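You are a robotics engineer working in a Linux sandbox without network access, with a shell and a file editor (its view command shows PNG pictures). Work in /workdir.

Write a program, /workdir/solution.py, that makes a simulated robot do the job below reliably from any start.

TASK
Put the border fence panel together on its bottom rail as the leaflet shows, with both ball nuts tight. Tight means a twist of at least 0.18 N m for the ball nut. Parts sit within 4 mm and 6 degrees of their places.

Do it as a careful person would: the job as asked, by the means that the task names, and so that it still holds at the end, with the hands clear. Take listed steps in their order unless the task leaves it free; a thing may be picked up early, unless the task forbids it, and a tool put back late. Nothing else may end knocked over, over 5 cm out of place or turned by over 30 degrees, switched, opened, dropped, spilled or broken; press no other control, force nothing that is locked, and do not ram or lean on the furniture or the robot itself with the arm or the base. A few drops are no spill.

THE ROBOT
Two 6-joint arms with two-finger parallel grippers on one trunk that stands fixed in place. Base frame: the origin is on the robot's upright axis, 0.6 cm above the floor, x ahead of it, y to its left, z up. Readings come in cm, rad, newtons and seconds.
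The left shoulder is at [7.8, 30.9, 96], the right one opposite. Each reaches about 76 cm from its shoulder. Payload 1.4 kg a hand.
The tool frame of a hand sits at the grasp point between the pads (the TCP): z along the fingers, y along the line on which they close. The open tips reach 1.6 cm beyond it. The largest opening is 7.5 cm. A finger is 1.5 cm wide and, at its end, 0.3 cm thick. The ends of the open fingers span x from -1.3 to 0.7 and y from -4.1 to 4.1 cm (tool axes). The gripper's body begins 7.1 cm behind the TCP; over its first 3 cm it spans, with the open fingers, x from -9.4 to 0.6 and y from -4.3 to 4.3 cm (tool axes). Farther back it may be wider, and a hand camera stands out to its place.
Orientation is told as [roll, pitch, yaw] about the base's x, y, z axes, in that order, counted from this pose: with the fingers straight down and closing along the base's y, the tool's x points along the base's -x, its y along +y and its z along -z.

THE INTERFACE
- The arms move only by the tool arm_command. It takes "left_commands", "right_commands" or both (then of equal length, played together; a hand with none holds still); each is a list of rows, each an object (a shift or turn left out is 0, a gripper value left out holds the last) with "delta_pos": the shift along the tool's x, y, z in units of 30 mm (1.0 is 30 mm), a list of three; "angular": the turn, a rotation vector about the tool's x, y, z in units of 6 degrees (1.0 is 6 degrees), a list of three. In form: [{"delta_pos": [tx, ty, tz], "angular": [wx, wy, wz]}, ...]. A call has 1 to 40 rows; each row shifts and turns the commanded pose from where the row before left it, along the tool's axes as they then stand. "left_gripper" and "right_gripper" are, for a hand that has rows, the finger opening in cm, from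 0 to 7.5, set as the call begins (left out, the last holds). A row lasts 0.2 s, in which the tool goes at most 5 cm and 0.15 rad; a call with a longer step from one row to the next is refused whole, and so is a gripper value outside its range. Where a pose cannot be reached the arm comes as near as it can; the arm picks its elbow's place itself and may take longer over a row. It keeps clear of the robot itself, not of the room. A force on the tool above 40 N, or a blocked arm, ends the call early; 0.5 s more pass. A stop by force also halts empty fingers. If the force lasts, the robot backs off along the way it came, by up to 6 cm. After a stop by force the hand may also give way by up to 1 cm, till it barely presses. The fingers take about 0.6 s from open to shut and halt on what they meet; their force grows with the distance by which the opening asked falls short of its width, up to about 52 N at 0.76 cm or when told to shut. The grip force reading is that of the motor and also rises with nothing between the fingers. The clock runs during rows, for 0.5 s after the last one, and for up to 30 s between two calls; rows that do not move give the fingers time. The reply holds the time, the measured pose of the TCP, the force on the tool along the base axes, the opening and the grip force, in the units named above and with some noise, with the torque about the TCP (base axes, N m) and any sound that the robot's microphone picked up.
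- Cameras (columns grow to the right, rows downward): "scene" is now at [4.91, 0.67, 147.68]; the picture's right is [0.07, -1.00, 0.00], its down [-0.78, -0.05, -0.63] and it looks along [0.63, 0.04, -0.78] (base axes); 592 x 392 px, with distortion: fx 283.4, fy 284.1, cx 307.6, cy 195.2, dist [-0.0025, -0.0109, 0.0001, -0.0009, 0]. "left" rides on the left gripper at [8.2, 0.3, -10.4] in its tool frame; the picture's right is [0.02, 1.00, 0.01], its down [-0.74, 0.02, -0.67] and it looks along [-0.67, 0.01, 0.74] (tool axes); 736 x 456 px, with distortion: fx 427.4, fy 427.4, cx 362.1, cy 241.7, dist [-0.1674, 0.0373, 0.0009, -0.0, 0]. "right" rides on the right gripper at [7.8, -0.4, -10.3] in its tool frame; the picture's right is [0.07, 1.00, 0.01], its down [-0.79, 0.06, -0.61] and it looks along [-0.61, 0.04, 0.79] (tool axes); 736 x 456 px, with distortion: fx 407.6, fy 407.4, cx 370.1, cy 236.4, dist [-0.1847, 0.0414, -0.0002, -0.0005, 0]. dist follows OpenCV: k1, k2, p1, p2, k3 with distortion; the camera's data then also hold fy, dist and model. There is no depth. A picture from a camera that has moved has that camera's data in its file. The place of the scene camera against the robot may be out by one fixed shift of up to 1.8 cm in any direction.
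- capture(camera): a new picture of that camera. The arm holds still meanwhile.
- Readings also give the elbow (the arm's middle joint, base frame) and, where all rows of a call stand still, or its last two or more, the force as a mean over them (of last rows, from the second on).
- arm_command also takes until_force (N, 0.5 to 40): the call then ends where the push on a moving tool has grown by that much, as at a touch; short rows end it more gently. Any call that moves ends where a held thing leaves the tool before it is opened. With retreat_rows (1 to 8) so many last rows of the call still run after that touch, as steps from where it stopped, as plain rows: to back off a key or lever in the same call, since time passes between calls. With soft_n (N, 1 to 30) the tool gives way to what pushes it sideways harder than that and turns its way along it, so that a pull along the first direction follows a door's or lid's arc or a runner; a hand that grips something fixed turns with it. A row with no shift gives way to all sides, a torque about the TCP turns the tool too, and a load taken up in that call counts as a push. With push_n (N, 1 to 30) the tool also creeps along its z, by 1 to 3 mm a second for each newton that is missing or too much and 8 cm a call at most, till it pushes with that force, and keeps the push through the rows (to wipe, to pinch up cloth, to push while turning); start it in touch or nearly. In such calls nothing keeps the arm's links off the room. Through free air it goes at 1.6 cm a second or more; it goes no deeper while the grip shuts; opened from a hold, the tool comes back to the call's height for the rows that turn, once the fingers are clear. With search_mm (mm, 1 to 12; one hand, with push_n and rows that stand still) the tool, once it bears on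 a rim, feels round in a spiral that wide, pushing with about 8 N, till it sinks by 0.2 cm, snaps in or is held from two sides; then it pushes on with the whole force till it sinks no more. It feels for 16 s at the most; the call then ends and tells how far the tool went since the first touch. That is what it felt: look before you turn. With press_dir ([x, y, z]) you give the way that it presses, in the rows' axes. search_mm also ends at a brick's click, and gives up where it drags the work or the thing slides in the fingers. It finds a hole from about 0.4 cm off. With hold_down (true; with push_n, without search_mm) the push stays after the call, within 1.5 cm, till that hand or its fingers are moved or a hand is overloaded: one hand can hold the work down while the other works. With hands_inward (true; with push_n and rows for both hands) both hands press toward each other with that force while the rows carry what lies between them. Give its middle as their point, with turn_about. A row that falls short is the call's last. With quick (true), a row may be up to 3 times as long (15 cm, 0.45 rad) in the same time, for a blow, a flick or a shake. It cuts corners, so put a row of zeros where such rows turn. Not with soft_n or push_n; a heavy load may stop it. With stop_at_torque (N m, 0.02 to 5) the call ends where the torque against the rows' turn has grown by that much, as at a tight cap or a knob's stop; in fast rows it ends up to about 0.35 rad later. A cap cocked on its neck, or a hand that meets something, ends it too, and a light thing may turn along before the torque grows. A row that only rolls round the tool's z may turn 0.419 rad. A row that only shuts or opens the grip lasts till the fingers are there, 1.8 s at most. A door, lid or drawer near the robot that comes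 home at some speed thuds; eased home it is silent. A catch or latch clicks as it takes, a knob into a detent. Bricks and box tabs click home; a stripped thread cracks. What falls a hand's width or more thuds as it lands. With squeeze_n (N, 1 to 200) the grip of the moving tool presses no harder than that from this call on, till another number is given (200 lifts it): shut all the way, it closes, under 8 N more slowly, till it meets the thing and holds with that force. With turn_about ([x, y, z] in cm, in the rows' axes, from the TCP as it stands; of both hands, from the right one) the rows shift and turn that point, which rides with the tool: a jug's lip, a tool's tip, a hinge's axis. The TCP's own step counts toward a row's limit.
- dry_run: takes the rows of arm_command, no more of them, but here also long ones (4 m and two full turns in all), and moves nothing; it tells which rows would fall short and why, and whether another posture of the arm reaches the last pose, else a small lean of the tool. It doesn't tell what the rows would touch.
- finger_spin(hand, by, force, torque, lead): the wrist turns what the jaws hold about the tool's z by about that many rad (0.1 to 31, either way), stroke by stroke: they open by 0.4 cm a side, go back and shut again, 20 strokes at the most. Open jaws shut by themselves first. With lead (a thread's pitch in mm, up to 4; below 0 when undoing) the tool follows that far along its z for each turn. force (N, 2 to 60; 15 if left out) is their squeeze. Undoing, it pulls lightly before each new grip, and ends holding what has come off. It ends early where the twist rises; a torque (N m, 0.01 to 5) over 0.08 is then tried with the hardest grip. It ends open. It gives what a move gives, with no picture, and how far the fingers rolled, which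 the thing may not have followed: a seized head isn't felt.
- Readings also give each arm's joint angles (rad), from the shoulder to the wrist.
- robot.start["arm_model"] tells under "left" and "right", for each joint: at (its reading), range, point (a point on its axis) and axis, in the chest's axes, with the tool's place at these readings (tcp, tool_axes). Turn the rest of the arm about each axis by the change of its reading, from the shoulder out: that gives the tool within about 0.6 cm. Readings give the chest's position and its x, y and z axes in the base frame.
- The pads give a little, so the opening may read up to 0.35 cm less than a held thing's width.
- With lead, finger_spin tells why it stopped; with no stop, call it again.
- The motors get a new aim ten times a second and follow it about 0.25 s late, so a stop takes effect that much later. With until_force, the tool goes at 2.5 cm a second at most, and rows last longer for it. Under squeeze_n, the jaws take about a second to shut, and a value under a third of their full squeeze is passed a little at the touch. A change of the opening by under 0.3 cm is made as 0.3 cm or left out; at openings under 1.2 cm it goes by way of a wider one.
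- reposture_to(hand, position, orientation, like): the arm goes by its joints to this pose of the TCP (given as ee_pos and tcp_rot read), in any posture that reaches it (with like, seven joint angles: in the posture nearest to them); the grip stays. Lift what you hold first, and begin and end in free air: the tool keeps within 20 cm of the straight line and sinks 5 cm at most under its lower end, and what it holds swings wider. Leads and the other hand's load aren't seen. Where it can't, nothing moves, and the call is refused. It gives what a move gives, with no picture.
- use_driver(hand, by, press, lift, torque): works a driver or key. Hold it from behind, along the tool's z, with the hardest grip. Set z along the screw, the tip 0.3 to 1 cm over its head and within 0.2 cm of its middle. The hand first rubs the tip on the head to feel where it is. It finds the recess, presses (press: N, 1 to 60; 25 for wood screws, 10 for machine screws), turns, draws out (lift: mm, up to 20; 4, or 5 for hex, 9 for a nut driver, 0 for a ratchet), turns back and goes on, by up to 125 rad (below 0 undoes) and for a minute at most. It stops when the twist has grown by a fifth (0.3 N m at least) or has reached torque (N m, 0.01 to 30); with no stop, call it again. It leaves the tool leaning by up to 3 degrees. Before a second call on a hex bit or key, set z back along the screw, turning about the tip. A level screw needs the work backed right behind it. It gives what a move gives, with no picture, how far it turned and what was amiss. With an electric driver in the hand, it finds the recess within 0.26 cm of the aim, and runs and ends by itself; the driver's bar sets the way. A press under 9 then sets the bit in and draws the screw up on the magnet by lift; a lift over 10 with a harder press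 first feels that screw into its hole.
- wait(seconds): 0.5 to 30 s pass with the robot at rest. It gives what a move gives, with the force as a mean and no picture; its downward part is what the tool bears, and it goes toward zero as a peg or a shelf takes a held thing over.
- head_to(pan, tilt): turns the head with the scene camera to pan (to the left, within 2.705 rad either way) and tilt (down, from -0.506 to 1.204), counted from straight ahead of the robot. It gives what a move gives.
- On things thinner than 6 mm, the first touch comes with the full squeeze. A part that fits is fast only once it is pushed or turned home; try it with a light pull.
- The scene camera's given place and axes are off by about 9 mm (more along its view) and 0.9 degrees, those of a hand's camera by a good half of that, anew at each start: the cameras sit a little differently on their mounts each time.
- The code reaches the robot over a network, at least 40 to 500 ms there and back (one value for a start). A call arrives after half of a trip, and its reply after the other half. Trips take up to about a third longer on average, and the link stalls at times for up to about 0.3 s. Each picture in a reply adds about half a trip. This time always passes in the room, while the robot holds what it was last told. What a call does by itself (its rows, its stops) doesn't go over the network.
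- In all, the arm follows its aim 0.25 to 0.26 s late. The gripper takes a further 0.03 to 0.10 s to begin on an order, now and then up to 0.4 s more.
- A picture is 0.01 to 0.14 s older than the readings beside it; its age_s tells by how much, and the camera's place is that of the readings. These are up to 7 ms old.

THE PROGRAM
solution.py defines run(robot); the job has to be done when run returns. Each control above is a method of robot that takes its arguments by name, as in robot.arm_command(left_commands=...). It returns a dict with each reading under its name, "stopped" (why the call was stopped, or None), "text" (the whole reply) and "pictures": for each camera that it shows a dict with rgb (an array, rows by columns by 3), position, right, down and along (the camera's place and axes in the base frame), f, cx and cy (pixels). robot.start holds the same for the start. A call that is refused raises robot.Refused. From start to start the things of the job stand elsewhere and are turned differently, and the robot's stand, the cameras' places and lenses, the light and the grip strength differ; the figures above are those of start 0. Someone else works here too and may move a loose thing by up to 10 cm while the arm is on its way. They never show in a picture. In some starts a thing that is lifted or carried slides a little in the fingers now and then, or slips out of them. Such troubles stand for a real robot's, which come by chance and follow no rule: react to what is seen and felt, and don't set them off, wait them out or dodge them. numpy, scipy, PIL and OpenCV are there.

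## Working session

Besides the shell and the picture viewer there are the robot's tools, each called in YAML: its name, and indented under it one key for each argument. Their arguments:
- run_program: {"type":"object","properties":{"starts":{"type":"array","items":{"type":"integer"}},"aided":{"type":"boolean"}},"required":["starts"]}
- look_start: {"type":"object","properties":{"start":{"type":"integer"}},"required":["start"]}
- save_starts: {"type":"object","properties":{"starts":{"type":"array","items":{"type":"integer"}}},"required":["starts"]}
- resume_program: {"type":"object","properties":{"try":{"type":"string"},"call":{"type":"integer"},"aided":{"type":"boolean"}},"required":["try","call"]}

Start 0 reads:
time: 0.0
left_ee_pos: [28.27, 43.08, 98.77]
left_tcp_rot: [0.014, 0.005, 0.002]
left_ft_force: [-0.1, -0.4, -0.1]
left_moment: [-0.03, 0.0, -0.02]
left_finger_gap: 7.49
left_grasp_force: 0.1
left_joint angles: [-0.449, 0.093, 0.0, 1.698, 1.349, 1.585, -0.447]
left_elbow: [9.99, 31.89, 122.31]
right_ee_pos: [23.82, -49.04, 98.92]
right_tcp_rot: [-0.016, 0.0, -0.002]
right_ft_force: [0.3, 0.2, -0.7]
right_moment: [-0.02, 0.03, 0.01]
right_finger_gap: 7.49
right_grasp_force: 0.1
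right_joint angles: [-0.702, 0.07, 0.0, 1.717, 1.346, 1.583, -0.7]
right_elbow: [8.88, -32.51, 122.28]
chest position: [-0.0, -0.01, 96.0]
chest axes: [[1.0, -0.0003, 0.0], [0.0003, 1.0, 0.0], [0.0, 0.0, 1.0]]
head pan, tilt: [0.072, 0.892]
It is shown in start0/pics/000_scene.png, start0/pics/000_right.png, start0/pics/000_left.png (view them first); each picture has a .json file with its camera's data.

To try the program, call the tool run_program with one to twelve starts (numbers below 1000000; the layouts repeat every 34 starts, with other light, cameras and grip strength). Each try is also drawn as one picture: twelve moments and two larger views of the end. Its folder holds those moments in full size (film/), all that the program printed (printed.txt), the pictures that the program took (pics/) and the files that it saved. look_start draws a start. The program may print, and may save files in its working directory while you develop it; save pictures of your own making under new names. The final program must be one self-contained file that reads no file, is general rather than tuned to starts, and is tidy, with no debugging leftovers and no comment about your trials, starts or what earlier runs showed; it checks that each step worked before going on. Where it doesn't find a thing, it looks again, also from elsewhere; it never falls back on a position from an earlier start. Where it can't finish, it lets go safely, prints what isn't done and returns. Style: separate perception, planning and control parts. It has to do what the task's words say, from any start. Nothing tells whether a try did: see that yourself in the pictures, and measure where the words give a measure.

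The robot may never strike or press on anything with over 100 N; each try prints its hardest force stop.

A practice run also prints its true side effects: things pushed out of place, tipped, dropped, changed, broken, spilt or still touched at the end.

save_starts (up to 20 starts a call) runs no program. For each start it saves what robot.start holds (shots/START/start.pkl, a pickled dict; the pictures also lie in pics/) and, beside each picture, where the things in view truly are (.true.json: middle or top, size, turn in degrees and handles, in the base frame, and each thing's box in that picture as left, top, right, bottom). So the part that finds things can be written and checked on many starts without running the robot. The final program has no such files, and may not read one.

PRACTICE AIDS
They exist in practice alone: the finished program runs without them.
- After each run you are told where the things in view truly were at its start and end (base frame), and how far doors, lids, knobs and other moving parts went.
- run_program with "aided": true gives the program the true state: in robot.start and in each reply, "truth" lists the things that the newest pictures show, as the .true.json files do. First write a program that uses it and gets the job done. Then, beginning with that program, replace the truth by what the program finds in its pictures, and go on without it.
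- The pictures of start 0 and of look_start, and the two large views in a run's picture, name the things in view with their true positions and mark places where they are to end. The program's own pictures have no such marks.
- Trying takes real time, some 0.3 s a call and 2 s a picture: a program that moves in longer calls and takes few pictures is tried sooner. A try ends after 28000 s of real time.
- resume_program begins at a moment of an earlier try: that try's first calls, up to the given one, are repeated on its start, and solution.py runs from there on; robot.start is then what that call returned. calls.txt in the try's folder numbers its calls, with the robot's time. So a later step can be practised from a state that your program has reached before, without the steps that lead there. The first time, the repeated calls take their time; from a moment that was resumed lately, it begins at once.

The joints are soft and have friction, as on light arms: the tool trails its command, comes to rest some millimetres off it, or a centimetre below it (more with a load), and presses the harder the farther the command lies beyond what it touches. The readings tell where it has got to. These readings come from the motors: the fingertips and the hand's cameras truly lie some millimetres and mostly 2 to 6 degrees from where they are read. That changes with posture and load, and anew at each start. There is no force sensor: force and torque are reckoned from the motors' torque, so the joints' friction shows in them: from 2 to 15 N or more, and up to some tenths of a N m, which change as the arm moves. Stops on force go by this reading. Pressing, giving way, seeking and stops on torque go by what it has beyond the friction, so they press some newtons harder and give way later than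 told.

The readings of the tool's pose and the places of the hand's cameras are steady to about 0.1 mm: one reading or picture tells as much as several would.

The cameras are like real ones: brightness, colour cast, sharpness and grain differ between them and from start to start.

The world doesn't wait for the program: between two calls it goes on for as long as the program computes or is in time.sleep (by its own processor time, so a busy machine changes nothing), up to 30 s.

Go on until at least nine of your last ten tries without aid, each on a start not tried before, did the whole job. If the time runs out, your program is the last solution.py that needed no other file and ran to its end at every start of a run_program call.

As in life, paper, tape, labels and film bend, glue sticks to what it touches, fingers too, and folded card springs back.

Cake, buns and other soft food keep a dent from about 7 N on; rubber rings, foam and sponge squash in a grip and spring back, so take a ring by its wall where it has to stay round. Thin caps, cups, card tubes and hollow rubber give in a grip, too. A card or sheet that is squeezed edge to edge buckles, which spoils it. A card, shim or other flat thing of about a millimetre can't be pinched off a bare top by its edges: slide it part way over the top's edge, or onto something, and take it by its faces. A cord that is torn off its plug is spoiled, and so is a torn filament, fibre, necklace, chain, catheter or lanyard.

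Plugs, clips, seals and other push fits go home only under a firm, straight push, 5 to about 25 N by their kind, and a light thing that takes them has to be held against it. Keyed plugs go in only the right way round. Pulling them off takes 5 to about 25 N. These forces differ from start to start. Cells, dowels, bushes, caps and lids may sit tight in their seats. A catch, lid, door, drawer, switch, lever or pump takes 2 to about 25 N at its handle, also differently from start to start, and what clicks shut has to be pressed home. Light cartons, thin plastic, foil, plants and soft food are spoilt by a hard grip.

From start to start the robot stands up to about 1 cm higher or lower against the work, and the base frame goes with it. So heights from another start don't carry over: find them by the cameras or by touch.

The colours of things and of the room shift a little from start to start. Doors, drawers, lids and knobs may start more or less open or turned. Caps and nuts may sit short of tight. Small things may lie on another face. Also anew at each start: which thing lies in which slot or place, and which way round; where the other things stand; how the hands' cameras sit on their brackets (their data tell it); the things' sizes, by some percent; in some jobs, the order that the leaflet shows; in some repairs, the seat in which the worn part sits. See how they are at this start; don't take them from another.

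```bash
cd /workdir && ls -laR . | head -50 && cat start0/pics/*.json && nproc && free -g && python3 -V
```

```text
.:
total 16
drwxr-xr-x  4 agent agent 4096 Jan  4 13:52 .
drwxr-xr-x 22 root  root  4096 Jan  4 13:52 ..
drwxr-xr-x  2 agent agent 4096 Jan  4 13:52 pics
drwxr-xr-x  3 agent agent 4096 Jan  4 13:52 start0

./pics:
total 8
drwxr-xr-x 2 agent agent 4096 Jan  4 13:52 .
drwxr-xr-x 4 agent agent 4096 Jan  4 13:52 ..

./start0:
total 12
drwxr-xr-x 3 agent agent 4096 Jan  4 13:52 .
drwxr-xr-x 4 agent agent 4096 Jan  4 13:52 ..
drwxr-xr-x 2 agent agent 4096 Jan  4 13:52 pics

./start0/pics:
total 1180
drwxr-xr-x 2 agent agent   4096 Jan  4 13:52 .
drwxr-xr-x 3 agent agent   4096 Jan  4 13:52 ..
-rw-r--r-- 1 agent agent    267 Jan  1  1970 000_left.json
-rw-r--r-- 1 agent agent 439848 Jan  1  1970 000_left.png
-rw-r--r-- 1 agent agent    276 Jan  1  1970 000_right.json
-rw-r--r-- 1 agent agent 391434 Jan  1  1970 000_right.png
-rw-r--r-- 1 agent agent    274 Jan  1  1970 000_scene.json
-rw-r--r-- 1 agent agent 349271 Jan  1  1970 000_scene.png
{"position": [20.15, 43.2, 109.19], "right": [-0.0196, 0.9998, 0.007], "down": [0.7466, 0.01, 0.6652], "along": [0.665, 0.0183, -0.7466], "f": 427.4, "cx": 362.1, "cy": 241.7, "fy": 427.4, "dist": [-0.1674, 0.0373, 0.0009, -0.0, 0], "model": "radial", "age_s": 0.113}{"position": [16.05, -49.26, 109.21], "right": [-0.0688, 0.9974, -0.0191], "down": [0.789, 0.0661, 0.6108], "along": [0.6104, 0.027, -0.7916], "f": 407.6, "cx": 370.1, "cy": 236.4, "fy": 407.4, "dist": [-0.1847, 0.0414, -0.0002, -0.0005, 0], "model": "radial", "age_s": 0.124}{"position": [4.91, 0.67, 147.68], "right": [0.0704, -0.9975, 0.0], "down": [-0.7761, -0.0548, -0.6282], "along": [0.6266, 0.0442, -0.7781], "f": 283.4, "cx": 307.6, "cy": 195.2, "fy": 284.1,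 "dist": [-0.0025, -0.0109, 0.0001, -0.0009, 0], "model": "radial", "age_s": 0.115}2
               total        used        free      shared  buff/cache   available
Mem:               3           0           3           0           0           3
Swap:              0           0           0
Python 3.13.15
```

View /workdir/start0/pics/000_scene.png

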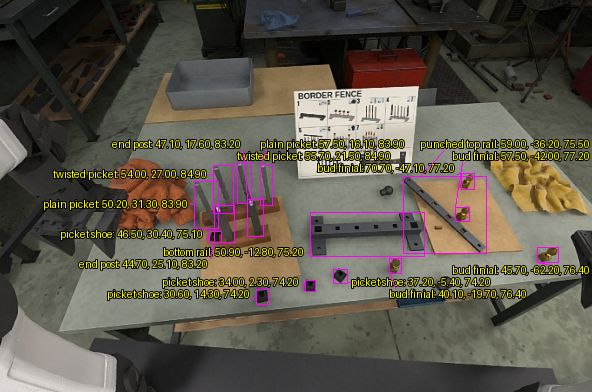

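View /workdir/start0/pics/000_right.png

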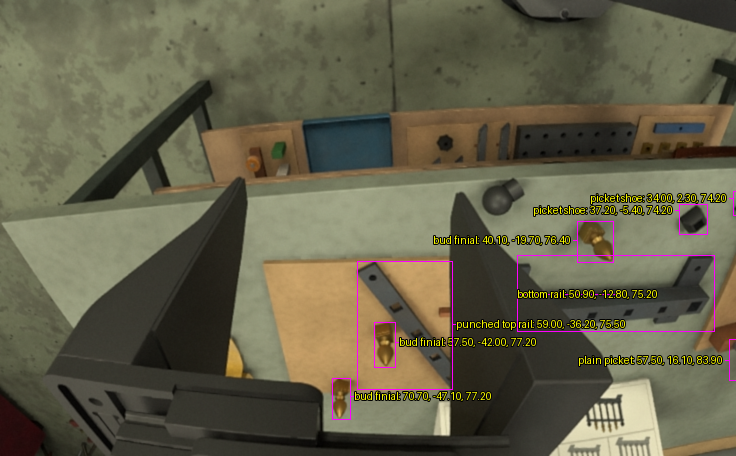

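View /workdir/start0/pics/000_left.png

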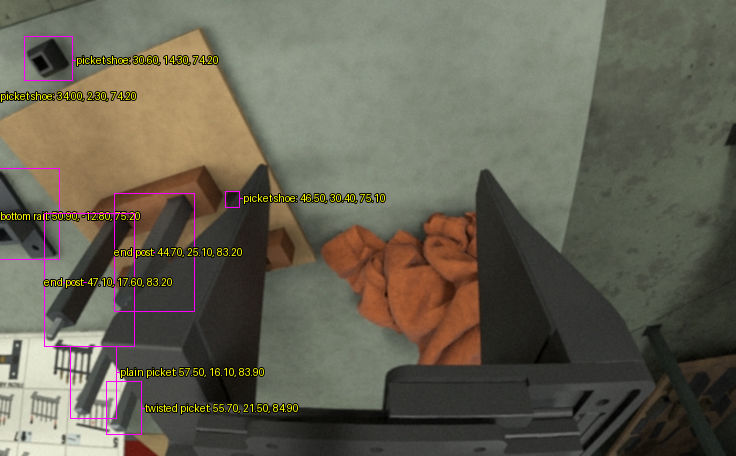

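save_starts:
  starts: [0,1,2,3,4,5,6,7,8,9,10,11]

```text
shots/0: start.pkl, pics/000_scene.true.json, pics/000_right.true.json, pics/000_left.true.json
shots/1: start.pkl, pics/000_scene.true.json, pics/000_right.true.json, pics/000_left.true.json
shots/2: start.pkl, pics/000_scene.true.json, pics/000_right.true.json, pics/000_left.true.json
shots/3: start.pkl, pics/000_scene.true.json, pics/000_right.true.json, pics/000_left.true.json
shots/4: start.pkl, pics/000_scene.true.json, pics/000_right.true.json, pics/000_left.true.json
shots/5: start.pkl, pics/000_scene.true.json, pics/000_right.true.json, pics/000_left.true.json
shots/6: start.pkl, pics/000_scene.true.json, pics/000_right.true.json, pics/000_left.true.json
shots/7: start.pkl, pics/000_scene.true.json, pics/000_right.true.json, pics/000_left.true.json
shots/8: start.pkl, pics/000_scene.true.json, pics/000_right.true.json, pics/000_left.true.json
shots/9: start.pkl, pics/000_scene.true.json, pics/000_right.true.json, pics/000_left.true.json
shots/10: start.pkl, pics/000_scene.true.json, pics/000_right.true.json, pics/000_left.true.json
shots/11: start.pkl, pics/000_scene.true.json, pics/000_right.true.json, pics/000_left.true.json
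```

look_start:
  start: 1

```text
time: 0.0
left_ee_pos: [28.32, 17.65, 99.26]
left_tcp_rot: [-0.016, -0.007, 0.0]
left_ft_force: [-0.9, -0.3, -0.4]
left_moment: [-0.02, -0.02, 0.01]
left_finger_gap: 7.5
left_grasp_force: 0.0
left_joint angles: [0.428, 0.073, 0.0, 1.698, 1.356, 1.559, 0.428]
left_elbow: [9.59, 28.39, 122.31]
right_ee_pos: [26.44, -6.65, 99.3]
right_tcp_rot: [0.009, -0.002, 0.005]
right_ft_force: [-0.5, 0.1, -0.7]
right_moment: [-0.04, 0.04, 0.02]
right_finger_gap: 7.5
right_grasp_force: 0.1
right_joint angles: [0.752, 0.26, 0.0, 1.478, 1.396, 1.566, 0.747]
right_elbow: [12.39, -24.0, 121.5]
chest position: [0.0, -0.01, 96.02]
chest axes: [[1.0, 0.0005, 0.0], [-0.0005, 1.0, 0.0], [0.0, 0.0, 1.0]]
head pan, tilt: [0.014, 1.054]
pictures: runs/002_start1/pics/000_scene.png, runs/002_start1/pics/000_right.png, runs/002_start1/pics/000_left.png
```

```bash
cd /workdir && cat shots/0/pics/000_scene.true.json; echo; ls -R shots/0 runs; python3 -c "
import pickle
d=pickle.load(open('shots/0/start.pkl','rb'))
for k,v in d.items():
    if k=='pictures':
        for c,p in v.items():
            print(c,{kk:(vv if kk!='rgb' else vv.shape) for kk,vv in p.items()})
    else: print(k,':',v)
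"; pip list 2>/dev/null
```

```text
{"time_s": 0.0, "things": [{"name": "bottom rail", "centre": [50.9, -12.8, 75.2], "size": [31.6, 12.8, 3.6], "yaw": -84.0, "tilt": 0, "foot_top_z": [73.4, 76.9], "box": [310, 212, 424, 256]}, {"name": "picket shoe", "centre": [30.6, 14.3, 74.2], "size": [2.8, 2.8, 1.7], "yaw": 107.0, "tilt": 0, "foot_top_z": [73.4, 75.1], "box": [256, 289, 268, 304]}, {"name": "plain picket", "centre": [50.2, 31.3, 83.9], "size": [1.2, 1.2, 19.3], "yaw": 109.0, "tilt": 0, "foot_top_z": [74.3, 93.6], "box": [194, 181, 218, 228]}, {"name": "bud finial", "centre": [70.7, -47.1, 77.2], "size": [2.2, 2.2, 5.9], "yaw": 152.0, "tilt": 0, "foot_top_z": [74.3, 80.2], "box": [461, 173, 474, 189]}, {"name": "picket shoe", "centre": [34.0, 2.3, 74.2], "size": [2.8, 2.8, 1.7], "yaw": 1.0, "tilt": 0, "foot_top_z": [73.4, 75.1], "box": [305, 280, 315, 291]}, {"name": "twisted picket", "centre": [54.0, 27.0, 84.9], "size": [1.6, 1.6, 21.2], "yaw": 108.0, "tilt": 0, "foot_top_z": [74.3, 95.5], "box": [213, 165, 233, 213]}, {"name": "bud finial", "centre": [45.7, -62.2, 76.4], "size": [2.2, 2.2, 5.9], "yaw": -165.0, "tilt": 0, "foot_top_z": [73.4, 79.3], "box": [537, 247, 558, 262]}, {"name": "picket shoe", "centre": [37.2, -5.4, 74.2], "size": [2.8, 2.8, 1.7], "yaw": 144.0, "tilt": 0, "foot_top_z": [73.4, 75.1], "box": [333, 269, 347, 283]}, {"name": "twisted picket", "centre": [55.7, 21.5, 84.9], "size": [1.6, 1.6, 21.2], "yaw": -78.0, "tilt": 0, "foot_top_z": [74.3, 95.5], "box": [237, 162, 251, 203]}, {"name": "bud finial", "centre": [57.5, -42.0, 77.2], "size": [2.2, 2.2, 5.9], "yaw": -157.0, "tilt": 0, "foot_top_z": [74.3, 80.2], "box": [455, 207, 469, 221]}, {"name": "picket shoe", "centre": [46.5, 30.4, 75.1], "size": [2.8, 2.8, 1.7], "yaw": -1.0, "tilt": 0, "foot_top_z":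 [74.3, 76.0], "box": [209, 231, 221, 242]}, {"name": "plain picket", "centre": [57.5, 16.1, 83.9], "size": [1.2, 1.2, 19.3], "yaw": 107.0, "tilt": 0, "foot_top_z": [74.3, 93.6], "box": [260, 164, 272, 205]}, {"name": "bud finial", "centre": [40.1, -19.7, 76.4], "size": [2.2, 2.2, 5.9], "yaw": 176.0, "tilt": 0, "foot_top_z": [73.4, 79.3], "box": [389, 258, 401, 273]}, {"name": "end post", "centre": [44.7, 25.1, 83.2], "size": [2.0, 2.0, 17.8], "yaw": -161.0, "tilt": 0, "foot_top_z": [74.3, 92.1], "box": [214, 205, 234, 242]}, {"name": "end post", "centre": [47.1, 17.6, 83.2], "size": [2.0, 2.0, 17.8], "yaw": -72.0, "tilt": 0, "foot_top_z": [74.3, 92.1], "box": [247, 199, 263, 236]}, {"name": "punched top rail", "centre": [59.0, -36.2, 75.5], "size": [30.6, 2.5, 0.8], "yaw": -143.0, "tilt": 4, "foot_top_z": [74.2, 76.8], "box": [403, 176, 486, 253]}]}
runs:
002_start1

runs/002_start1:
pics

runs/002_start1/pics:
000_left.json
000_left.png
000_right.json
000_right.png
000_scene.json
000_scene.png

shots/0:
pics
start.pkl

shots/0/pics:
000_left.json
000_left.png
000_left.true.json
000_right.json
000_right.png
000_right.true.json
000_scene.json
000_scene.png
000_scene.true.json
stopped : None
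text : time: 0.0
left_ee_pos: [28.27, 43.08, 98.77]
left_tcp_rot: [0.014, 0.005, 0.002]
left_ft_force: [-0.1, -0.4, -0.1]
left_moment: [-0.03, 0.0, -0.02]
left_finger_gap: 7.49
left_grasp_force: 0.1
left_joint angles: [-0.449, 0.093, 0.0, 1.698, 1.349, 1.585, -0.447]
left_elbow: [9.99, 31.89, 122.31]
right_ee_pos: [23.82, -49.04, 98.92]
right_tcp_rot: [-0.016, 0.0, -0.002]
right_ft_force: [0.3, 0.2, -0.7]
right_moment: [-0.02, 0.03, 0.01]
right_finger_gap: 7.49
right_grasp_force: 0.1
right_joint angles: [-0.702, 0.07, 0.0, 1.717, 1.346, 1.583, -0.7]
right_elbow: [8.88, -32.51, 122.28]
chest position: [-0.0, -0.01, 96.0]
chest axes: [[1.0, -0.0003, 0.0], [0.0003, 1.0, 0.0], [0.0, 0.0, 1.0]]
head pan, tilt: [0.072, 0.892]
time : 0.0
left_ee_pos : [28.27, 43.08, 98.77]
left_tcp_rot : [0.014, 0.005, 0.002]
left_ft_force : [-0.1, -0.4, -0.1]
left_moment : [-0.03, 0.0, -0.02]
left_finger_gap : 7.49
left_grasp_force : 0.1
left_joint angles : [-0.449, 0.093, 0.0, 1.698, 1.349, 1.585, -0.447]
left_elbow : [9.99, 31.89, 122.31]
right_ee_pos : [23.82, -49.04, 98.92]
right_tcp_rot : [-0.016, 0.0, -0.002]
right_ft_force : [0.3, 0.2, -0.7]
right_moment : [-0.02, 0.03, 0.01]
right_finger_gap : 7.49
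right_grasp_force : 0.1
right_joint angles : [-0.702, 0.07, 0.0, 1.717, 1.346, 1.583, -0.7]
right_elbow : [8.88, -32.51, 122.28]
chest position : [-0.0, -0.01, 96.0]
chest axes : [[1.0, -0.0003, 0.0], [0.0003, 1.0, 0.0], [0.0, 0.0, 1.0]]
head pan, tilt : [0.072, 0.892]
scene {'position': array([  4.91,   0.67, 147.68]), 'right': array([ 0.0704, -0.9975,  0.    ]), 'down': array([-0.7761, -0.0548, -0.6282]), 'along': array([ 0.6266,  0.0442, -0.7781]), 'f': 283.4, 'cx': 307.6, 'cy': 195.2, 'fy': 284.1, 'dist': array([-0.0025, -0.0109,  0.0001, -0.0009,  0.    ]), 'model': 'radial', 'age_s': 0.115, 'rgb': (392, 592, 3)}
right {'position': array([ 16.05, -49.26, 109.21]), 'right': array([-0.0688,  0.9974, -0.0191]), 'down': array([0.789 , 0.0661, 0.6108]), 'along': array([ 0.6104,  0.027 , -0.7916]), 'f': 407.6, 'cx': 370.1, 'cy': 236.4, 'fy': 407.4, 'dist': array([-0.1847,  0.0414, -0.0002, -0.0005,  0.    ]), 'model': 'radial', 'age_s': 0.124, 'rgb': (456, 736, 3)}
left {'position': array([ 20.15,  43.2 , 109.19]), 'right': array([-0.0196,  0.9998,  0.007 ]), 'down': array([0.7466, 0.01  , 0.6652]), 'along': array([ 0.665 ,  0.0183, -0.7466]), 'f': 427.4, 'cx': 362.1, 'cy': 241.7, 'fy': 427.4, 'dist': array([-0.1674,  0.0373,  0.0009, -0.    ,  0.    ]), 'model': 'radial', 'age_s': 0.113, 'rgb': (456, 736, 3)}
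arm_model : {'left': {'at': [-0.44872, 0.09285, 0.0, 1.69873, 1.34879, 1.58511, -0.44628], 'range': [[-2.58309, 3.01942], [-1.53589, 2.05949], [0.0, 0.0], [0.03491, 3.05433], [-1.53589, 1.53589], [0.03491, 3.10669], [-2.05949, 2.05949]], 'point': [[6.0, 30.0, -4.09], [7.8, 30.87, 0.0], [7.8, 30.87, 0.0], [10.01, 31.93, 26.29], [32.73, 42.87, 26.77], [36.3, 44.59, 19.38], [32.72, 42.92, 15.84]], 'axis': [[0.0, 0.0, -1.0], [-0.4339, 0.901, 0.0], [0.0, 0.0, 0.0], [-0.4339, 0.901, 0.0], [-0.4339, 0.901, 0.0], [0.901, 0.4339, 0.0012], [0.0051, -0.0133, 0.9999]], 'slides': [False, False, False, False, False, False, False], 'tcp': [28.25, 43.09, 2.77], 'tool_axes': [[-1.0, -0.0026, 0.0051], [-0.0025, 0.9999, 0.0134], [-0.0051, 0.0133, -0.9999]]}, 'right': {'at': [-0.70127, 0.06929, 0.0, 1.71758, 1.34495, 1.58354, -0.69935], 'range': [[-2.58309, 3.01942], [-1.53589, 2.05949], [0.0, 0.0], [0.03491, 3.05433], [-1.53589, 1.53589], [0.03491, 3.10669], [-2.05949, 2.05949]], 'point': [[6.0, -30.0, -4.09], [7.53, -31.29, 0.0], [7.53, -31.29, 0.0], [8.93, -32.47, 26.34], [28.19, -48.74, 26.95], [31.26, -51.34, 19.59], [28.24, -48.84, 16.02]], 'axis': [[0.0, 0.0, 1.0], [0.6453, 0.764, 0.0], [0.0, 0.0, 0.0], [0.6453, 0.764, 0.0], [0.6453, 0.764, 0.0], [-0.7639, 0.6452, -0.0098], [-0.0007, -0.0161, -0.9999]], 'slides': [False, False, False, False, False, False, False], 'tcp': [23.83, -49.05, 2.92], 'tool_axes': [[-1.0, 0.0021, 0.0007], [0.0021, 0.9999, -0.0161], [-0.0007, -0.0161, -0.9999]]}}
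```

View /workdir/runs/002_start1/pics/000_scene.png

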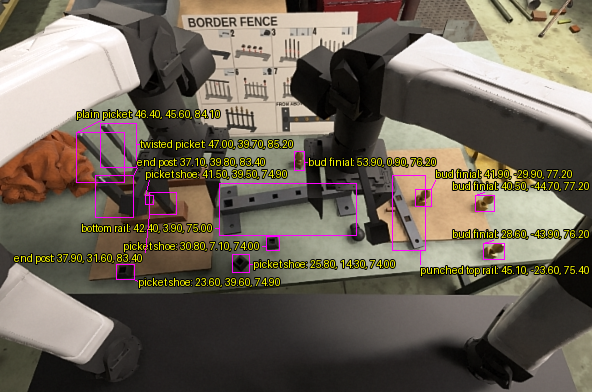

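```bash
cd /workdir && mkdir -p tmp && python3 -c "
import cv2, numpy as np, scipy
print(cv2.__version__, np.__version__, scipy.__version__)
im=cv2.imread('shots/0/pics/000_scene.png')
cv2.imwrite('tmp/a.png',cv2.resize(im[70:330,160:580],None,fx=4,fy=4,interpolation=cv2.INTER_CUBIC))
ims=[cv2.imread(f'shots/{i}/pics/000_scene.png') for i in range(12)]
print([i.shape for i in ims])
ims=[cv2.resize(i,(592,392)) for i in ims]
cv2.imwrite('tmp/b.png',np.vstack([np.hstack(ims[i*3:i*3+3]) for i in range(4)]))
"; python3 -c "import torch" ; python3 -c "import numba"; which gcc g++ cc; python3 -c "import matplotlib"; python3 -c "import sklearn"; lscpu | head -30
```

```text
4.12.0 2.3.5 1.16.1
[(392, 592, 3), (392, 592, 3), (392, 592, 3), (392, 592, 3), (392, 592, 3), (392, 592, 3), (392, 592, 3), (392, 592, 3), (392, 592, 3), (392, 592, 3), (392, 592, 3), (392, 592, 3)]Traceback (most recent call last):
  File "<string>", line 1, in <module>
    import torch
ModuleNotFoundError: No module named 'torch'
Traceback (most recent call last):
  File "<string>", line 1, in <module>
    import numba
ModuleNotFoundError: No module named 'numba'
which: no gcc in (/usr/local/sbin:/usr/local/bin:/usr/sbin:/usr/bin:/sbin:/bin)
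which: no g++ in (/usr/local/sbin:/usr/local/bin:/usr/sbin:/usr/bin:/sbin:/bin)
which: no cc in (/usr/local/sbin:/usr/local/bin:/usr/sbin:/usr/bin:/sbin:/bin)
Traceback (most recent call last):
  File "<string>", line 1, in <module>
    import matplotlib
ModuleNotFoundError: No module named 'matplotlib'
Traceback (most recent call last):
  File "<string>", line 1, in <module>
    import sklearn
ModuleNotFoundError: No module named 'sklearn'
bash: lscpu: command not found
```

View /workdir/tmp/a.png

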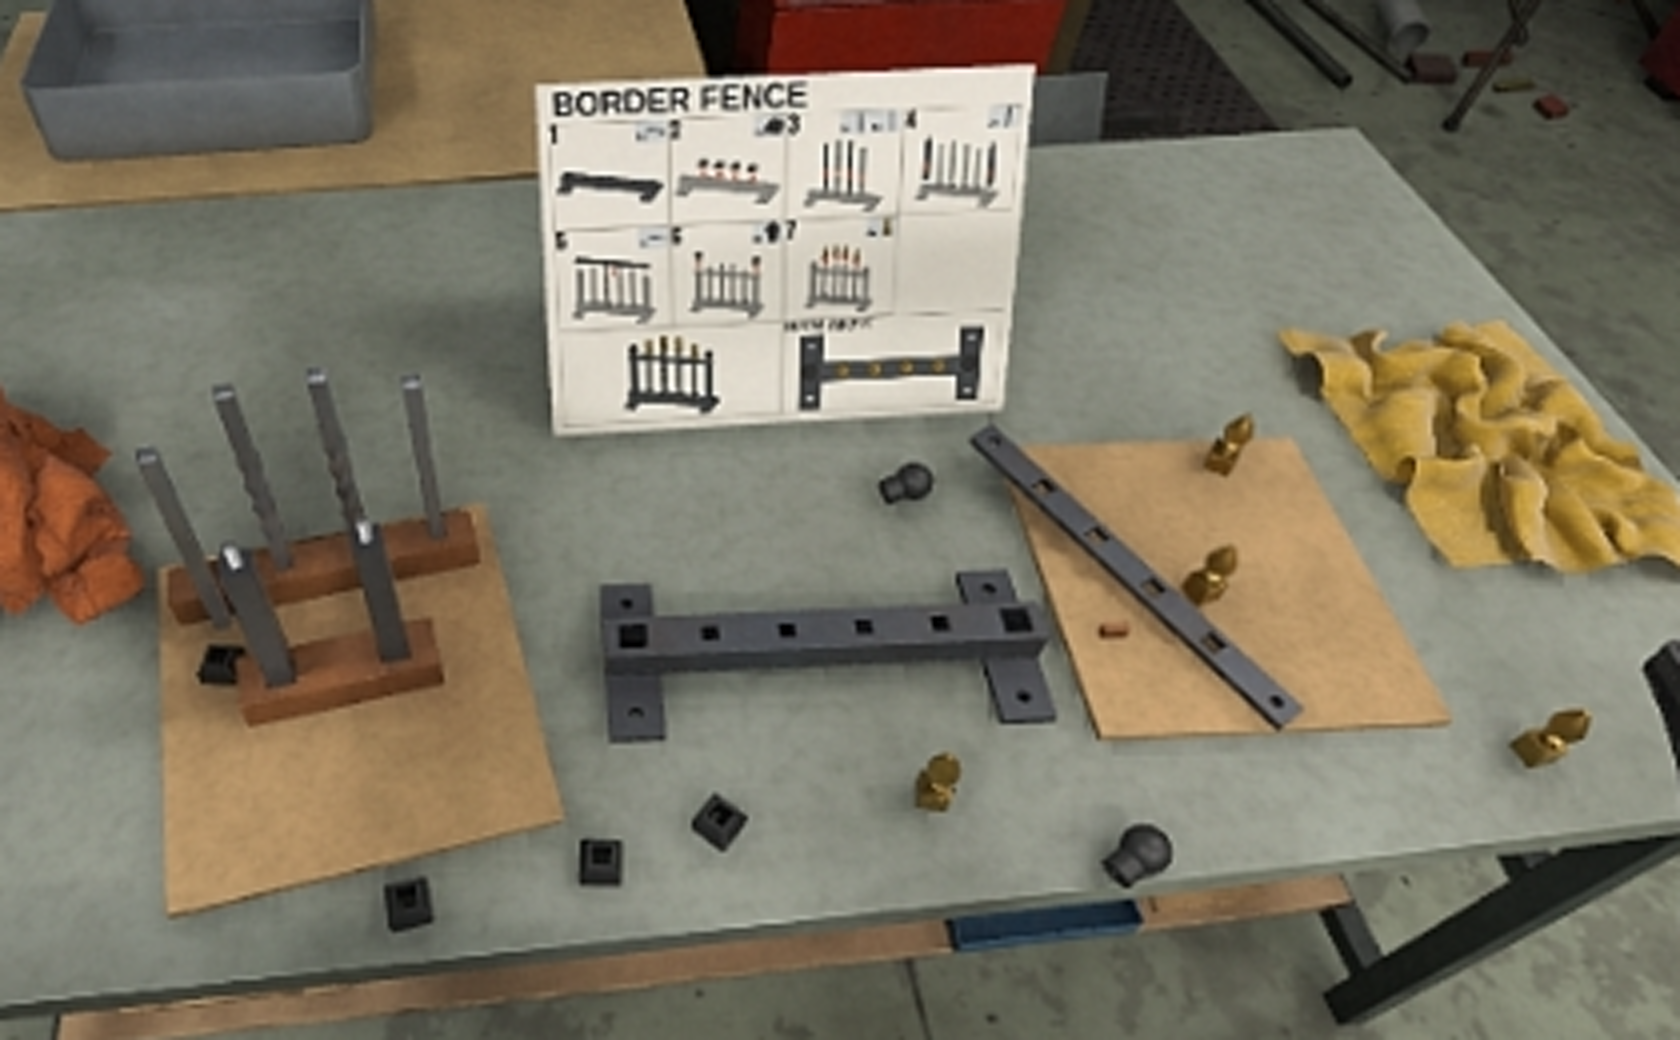

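View /workdir/tmp/b.png

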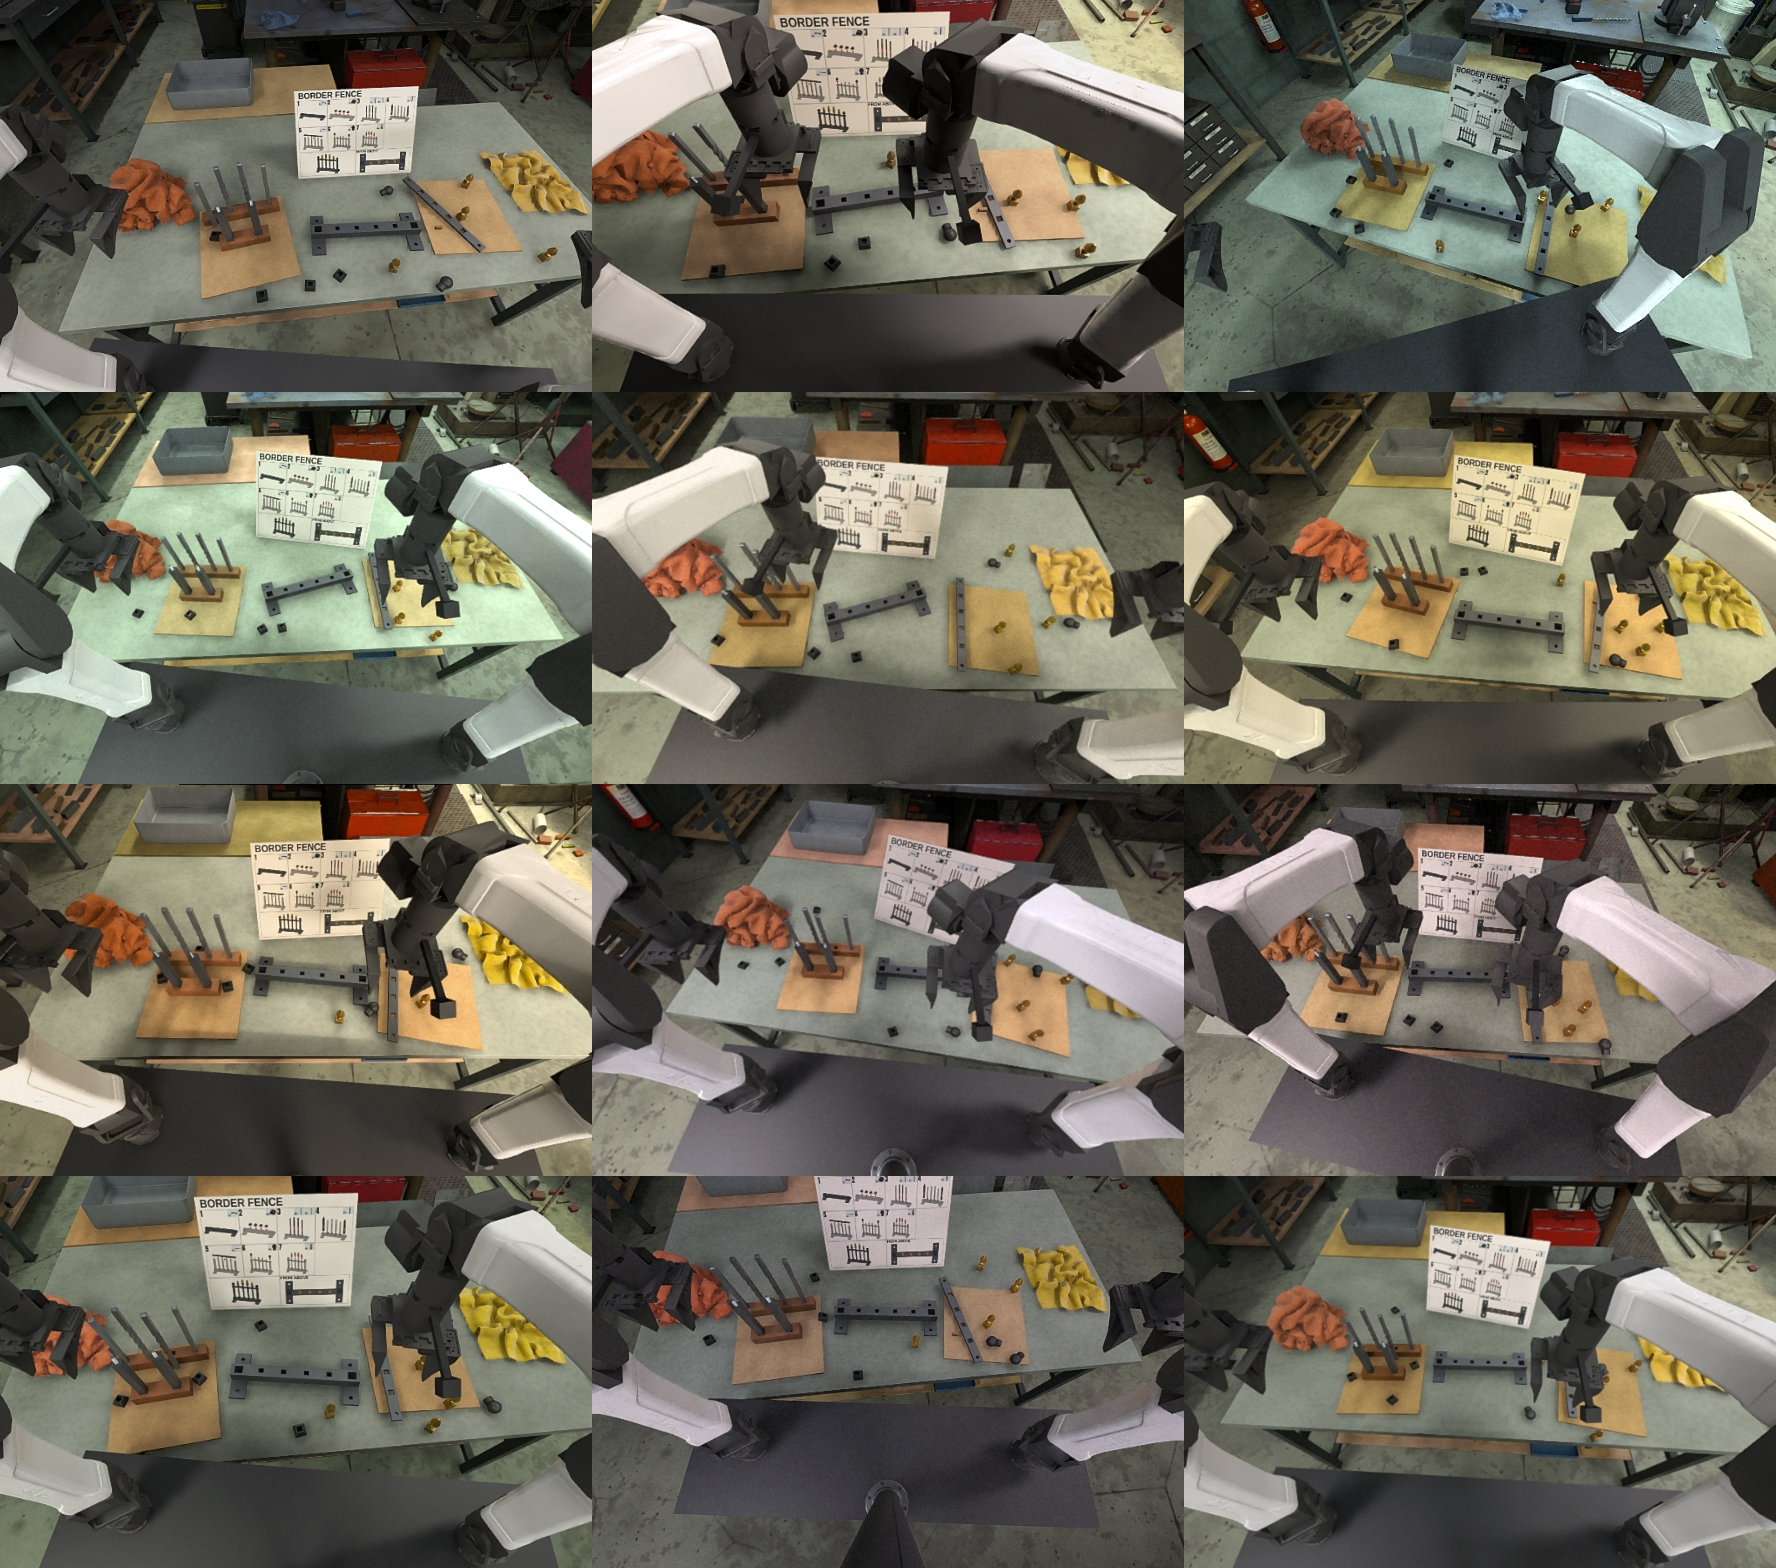

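save_starts:
  starts: [12,13,14,15,16,17,18,19,20,21]

```text
shots/12: start.pkl, pics/000_scene.true.json, pics/000_right.true.json, pics/000_left.true.json
shots/13: start.pkl, pics/000_scene.true.json, pics/000_right.true.json, pics/000_left.true.json
shots/14: start.pkl, pics/000_scene.true.json, pics/000_right.true.json, pics/000_left.true.json
shots/15: start.pkl, pics/000_scene.true.json, pics/000_right.true.json, pics/000_left.true.json
shots/16: start.pkl, pics/000_scene.true.json, pics/000_right.true.json, pics/000_left.true.json
shots/17: start.pkl, pics/000_scene.true.json, pics/000_right.true.json, pics/000_left.true.json
shots/18: start.pkl, pics/000_scene.true.json, pics/000_right.true.json, pics/000_left.true.json
shots/19: start.pkl, pics/000_scene.true.json, pics/000_right.true.json, pics/000_left.true.json
shots/20: start.pkl, pics/000_scene.true.json, pics/000_right.true.json, pics/000_left.true.json
shots/21: start.pkl, pics/000_scene.true.json, pics/000_right.true.json, pics/000_left.true.json
```

```bash
cd /workdir && cat > tmp/tr.py <<'E'
import json,glob,sys
for s in range(int(sys.argv[1]),int(sys.argv[2])):
    seen={}
    for f in glob.glob(f'shots/{s}/pics/*.true.json'):
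        for t in json.load(open(f))['things']:
            seen[(t['name'],tuple(t.get('centre',t.get('top'))))]=t
    print('start',s)
    for k in sorted(seen):
        t=seen[k]
        print('  ',t['name'],t['centre'],t['size'],t['yaw'],t['tilt'],t['foot_top_z'], {a:b for a,b in t.items() if a not in('name','centre','size','yaw','tilt','foot_top_z','box')} or '')
E
python3 tmp/tr.py 1 5
```

```text
start 1
   bottom rail [42.4, 3.9, 75.0] [33.1, 13.5, 3.7] -80.0 0 [73.1, 76.8] 
   bud finial [28.6, -43.9, 76.2] [2.3, 2.3, 6.2] 76.0 0 [73.1, 79.3] 
   bud finial [40.5, -44.7, 77.2] [2.3, 2.3, 6.2] 83.0 0 [74.0, 80.3] 
   bud finial [41.9, -29.9, 77.2] [2.3, 2.3, 6.2] -93.0 0 [74.0, 80.3] 
   bud finial [53.9, 0.9, 76.2] [2.3, 2.3, 6.2] 62.0 0 [73.1, 79.3] 
   end post [37.1, 39.8, 83.4] [2.1, 2.1, 18.6] -81.0 0 [74.0, 92.7] 
   end post [37.9, 31.6, 83.4] [2.1, 2.1, 18.6] 96.0 0 [74.0, 92.7] 
   picket shoe [23.6, 39.6, 74.9] [2.9, 2.9, 1.8] -85.0 0 [74.0, 75.8] 
   picket shoe [25.8, 14.3, 74.0] [2.9, 2.9, 1.8] 51.0 0 [73.1, 74.9] 
   picket shoe [30.8, 7.1, 74.0] [2.9, 2.9, 1.8] -81.0 0 [73.1, 74.9] 
   picket shoe [41.5, 39.5, 74.9] [2.9, 2.9, 1.8] -179.0 0 [74.0, 75.8] 
   plain picket [46.4, 45.6, 84.1] [1.2, 1.2, 20.2] 99.0 0 [74.0, 94.2] 
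   plain picket [48.2, 27.7, 84.1] [1.2, 1.2, 20.2] 96.0 0 [74.0, 94.2] 
   punched top rail [45.1, -23.6, 75.4] [32.1, 2.6, 0.8] -166.0 4 [73.9, 76.9] 
   twisted picket [47.0, 39.7, 85.2] [1.7, 1.7, 22.3] 91.0 0 [74.0, 96.3] 
   twisted picket [50.3, 32.1, 85.2] [1.7, 1.7, 22.3] 112.0 0 [74.0, 96.3] 
start 2
   bottom rail [48.8, -15.4, 75.7] [32.6, 13.3, 3.7] -120.0 0 [73.8, 77.5] 
   bud finial [33.3, -42.5, 77.7] [2.2, 2.2, 6.1] -128.0 0 [74.7, 80.8] 
   bud finial [38.9, -2.2, 76.9] [2.2, 2.2, 6.1] -110.0 0 [73.8, 80.0] 
   bud finial [39.2, -57.0, 77.7] [2.2, 2.2, 6.1] 110.0 0 [74.7, 80.8] 
   bud finial [47.3, -37.9, 77.7] [2.2, 2.2, 6.1] 44.0 0 [74.7, 80.8] 
   end post [64.1, 8.1, 83.9] [2.0, 2.0, 18.4] 61.0 0 [74.8, 93.1] 
   end post [68.1, 15.3, 83.9] [2.0, 2.0, 18.4] -121.0 0 [74.8, 93.1] 
   picket shoe [51.9, 21.2, 74.7] [2.9, 2.9, 1.7] 94.0 0 [73.8, 75.6] 
   picket shoe [59.1, 28.2, 75.6] [2.9, 2.9, 1.7] -39.0 0 [74.8, 76.5] 
   picket shoe [71.9, 23.3, 75.6] [2.9, 2.9, 1.7] 146.0 0 [74.8, 76.5] 
   picket shoe [72.0, -11.7, 74.7] [2.9, 2.9, 1.7] 138.0 0 [73.8, 75.6] 
   plain picket [70.3, -0.8, 84.7] [1.2, 1.2, 19.9] -33.0 0 [74.8, 94.7] 
   plain picket [78.9, 14.8, 84.7] [1.2, 1.2, 19.9] 61.0 0 [74.8, 94.7] 
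   punched top rail [37.1, -35.3, 76.2] [31.6, 2.6, 0.8] -33.0 0 [75.8, 76.6] 
   twisted picket [73.2, 4.4, 85.7] [1.6, 1.6, 21.9] 156.0 0 [74.8, 96.7] 
   twisted picket [76.0, 9.6, 85.7] [1.6, 1.6, 21.9] 147.0 0 [74.8, 96.7] 
start 3
   ball nut [53.7, -44.3, 75.2] [3.0, 3.0, 4.0] -35.0 79 [73.1, 77.3] 
   bottom rail [48.3, 3.3, 75.5] [30.0, 12.2, 3.4] -67.0 0 [73.9, 77.2] 
   bud finial [34.9, -35.2, 76.7] [2.1, 2.1, 5.6] -57.0 0 [73.9, 79.5] 
   bud finial [39.0, -24.8, 77.6] [2.1, 2.1, 5.6] -175.0 0 [74.8, 80.4] 
   bud finial [50.5, -25.3, 77.6] [2.1, 2.1, 5.6] 25.0 0 [74.8, 80.4] 
   end post [41.0, 41.0, 83.1] [1.9, 1.9, 16.9] 95.0 0 [74.7, 91.6] 
   end post [41.5, 33.5, 83.1] [1.9, 1.9, 16.9] 1.0 0 [74.7, 91.6] 
   picket shoe [32.3, 16.0, 74.7] [2.6, 2.6, 1.6] -140.0 0 [73.9, 75.5] 
   picket shoe [33.4, 10.2, 74.7] [2.6, 2.6, 1.6] 109.0 0 [73.9, 75.5] 
   picket shoe [33.4, 56.4, 74.7] [2.6, 2.6, 1.6] 168.0 0 [73.9, 75.5] 
   picket shoe [34.2, 39.0, 75.5] [2.6, 2.6, 1.6] -117.0 0 [74.7, 76.3] 
   plain picket [49.6, 46.0, 83.8] [1.1, 1.1, 18.3] -90.0 0 [74.7, 93.0] 
   plain picket [50.7, 29.7, 83.8] [1.1, 1.1, 18.3] 179.0 0 [74.7, 93.0] 
   punched top rail [49.7, -19.5, 76.3] [29.0, 2.3, 0.7] 7.0 0 [75.9, 76.7] 
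   twisted picket [49.9, 40.6, 84.8] [1.5, 1.5, 20.1] 94.0 0 [74.7, 94.8] 
   twisted picket [50.3, 35.2, 84.8] [1.5, 1.5, 20.1] 94.0 0 [74.7, 94.8] 
start 4
   bottom rail [40.2, 8.6, 75.3] [30.2, 12.3, 3.4] -66.0 0 [73.6, 77.0] 
   bud finial [26.0, -29.4, 77.3] [2.1, 2.1, 5.7] 123.0 0 [74.5, 80.1] 
   bud finial [37.3, -26.7, 77.3] [2.1, 2.1, 5.7] 33.0 0 [74.5, 80.1] 
   bud finial [41.0, -41.2, 76.5] [2.1, 2.1, 5.7] 43.0 0 [73.6, 79.3] 
   bud finial [66.6, -33.0, 76.5] [2.1, 2.1, 5.7] 91.0 0 [73.6, 79.3] 
   end post [32.1, 43.2, 83.0] [1.9, 1.9, 17.0] 98.0 0 [74.5, 91.5] 
   end post [33.0, 35.7, 83.0] [1.9, 1.9, 17.0] -175.0 0 [74.5, 91.5] 
   picket shoe [24.8, 23.6, 74.4] [2.6, 2.6, 1.6] -32.0 0 [73.6, 75.2] 
   picket shoe [25.1, 11.9, 74.4] [2.6, 2.6, 1.6] -68.0 0 [73.6, 75.2] 
   picket shoe [25.1, 50.0, 75.3] [2.6, 2.6, 1.6] -109.0 0 [74.5, 76.1] 
   picket shoe [47.9, 46.7, 74.4] [2.6, 2.6, 1.6] 67.0 0 [73.6, 75.2] 
   plain picket [40.4, 48.6, 83.7] [1.1, 1.1, 18.4] 92.0 0 [74.5, 92.9] 
   plain picket [42.4, 32.3, 83.7] [1.1, 1.1, 18.4] 97.0 0 [74.5, 92.9] 
   punched top rail [38.6, -15.9, 76.0] [29.3, 2.4, 0.8] 0.0 0 [75.6, 76.4] 
   twisted picket [41.8, 37.8, 84.6] [1.5, 1.5, 20.3] 2.0 0 [74.5, 94.8] 
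   twisted picket [43.4, 41.6, 84.6] [1.5, 1.5, 20.3] 11.0 0 [74.5, 94.8] 
```

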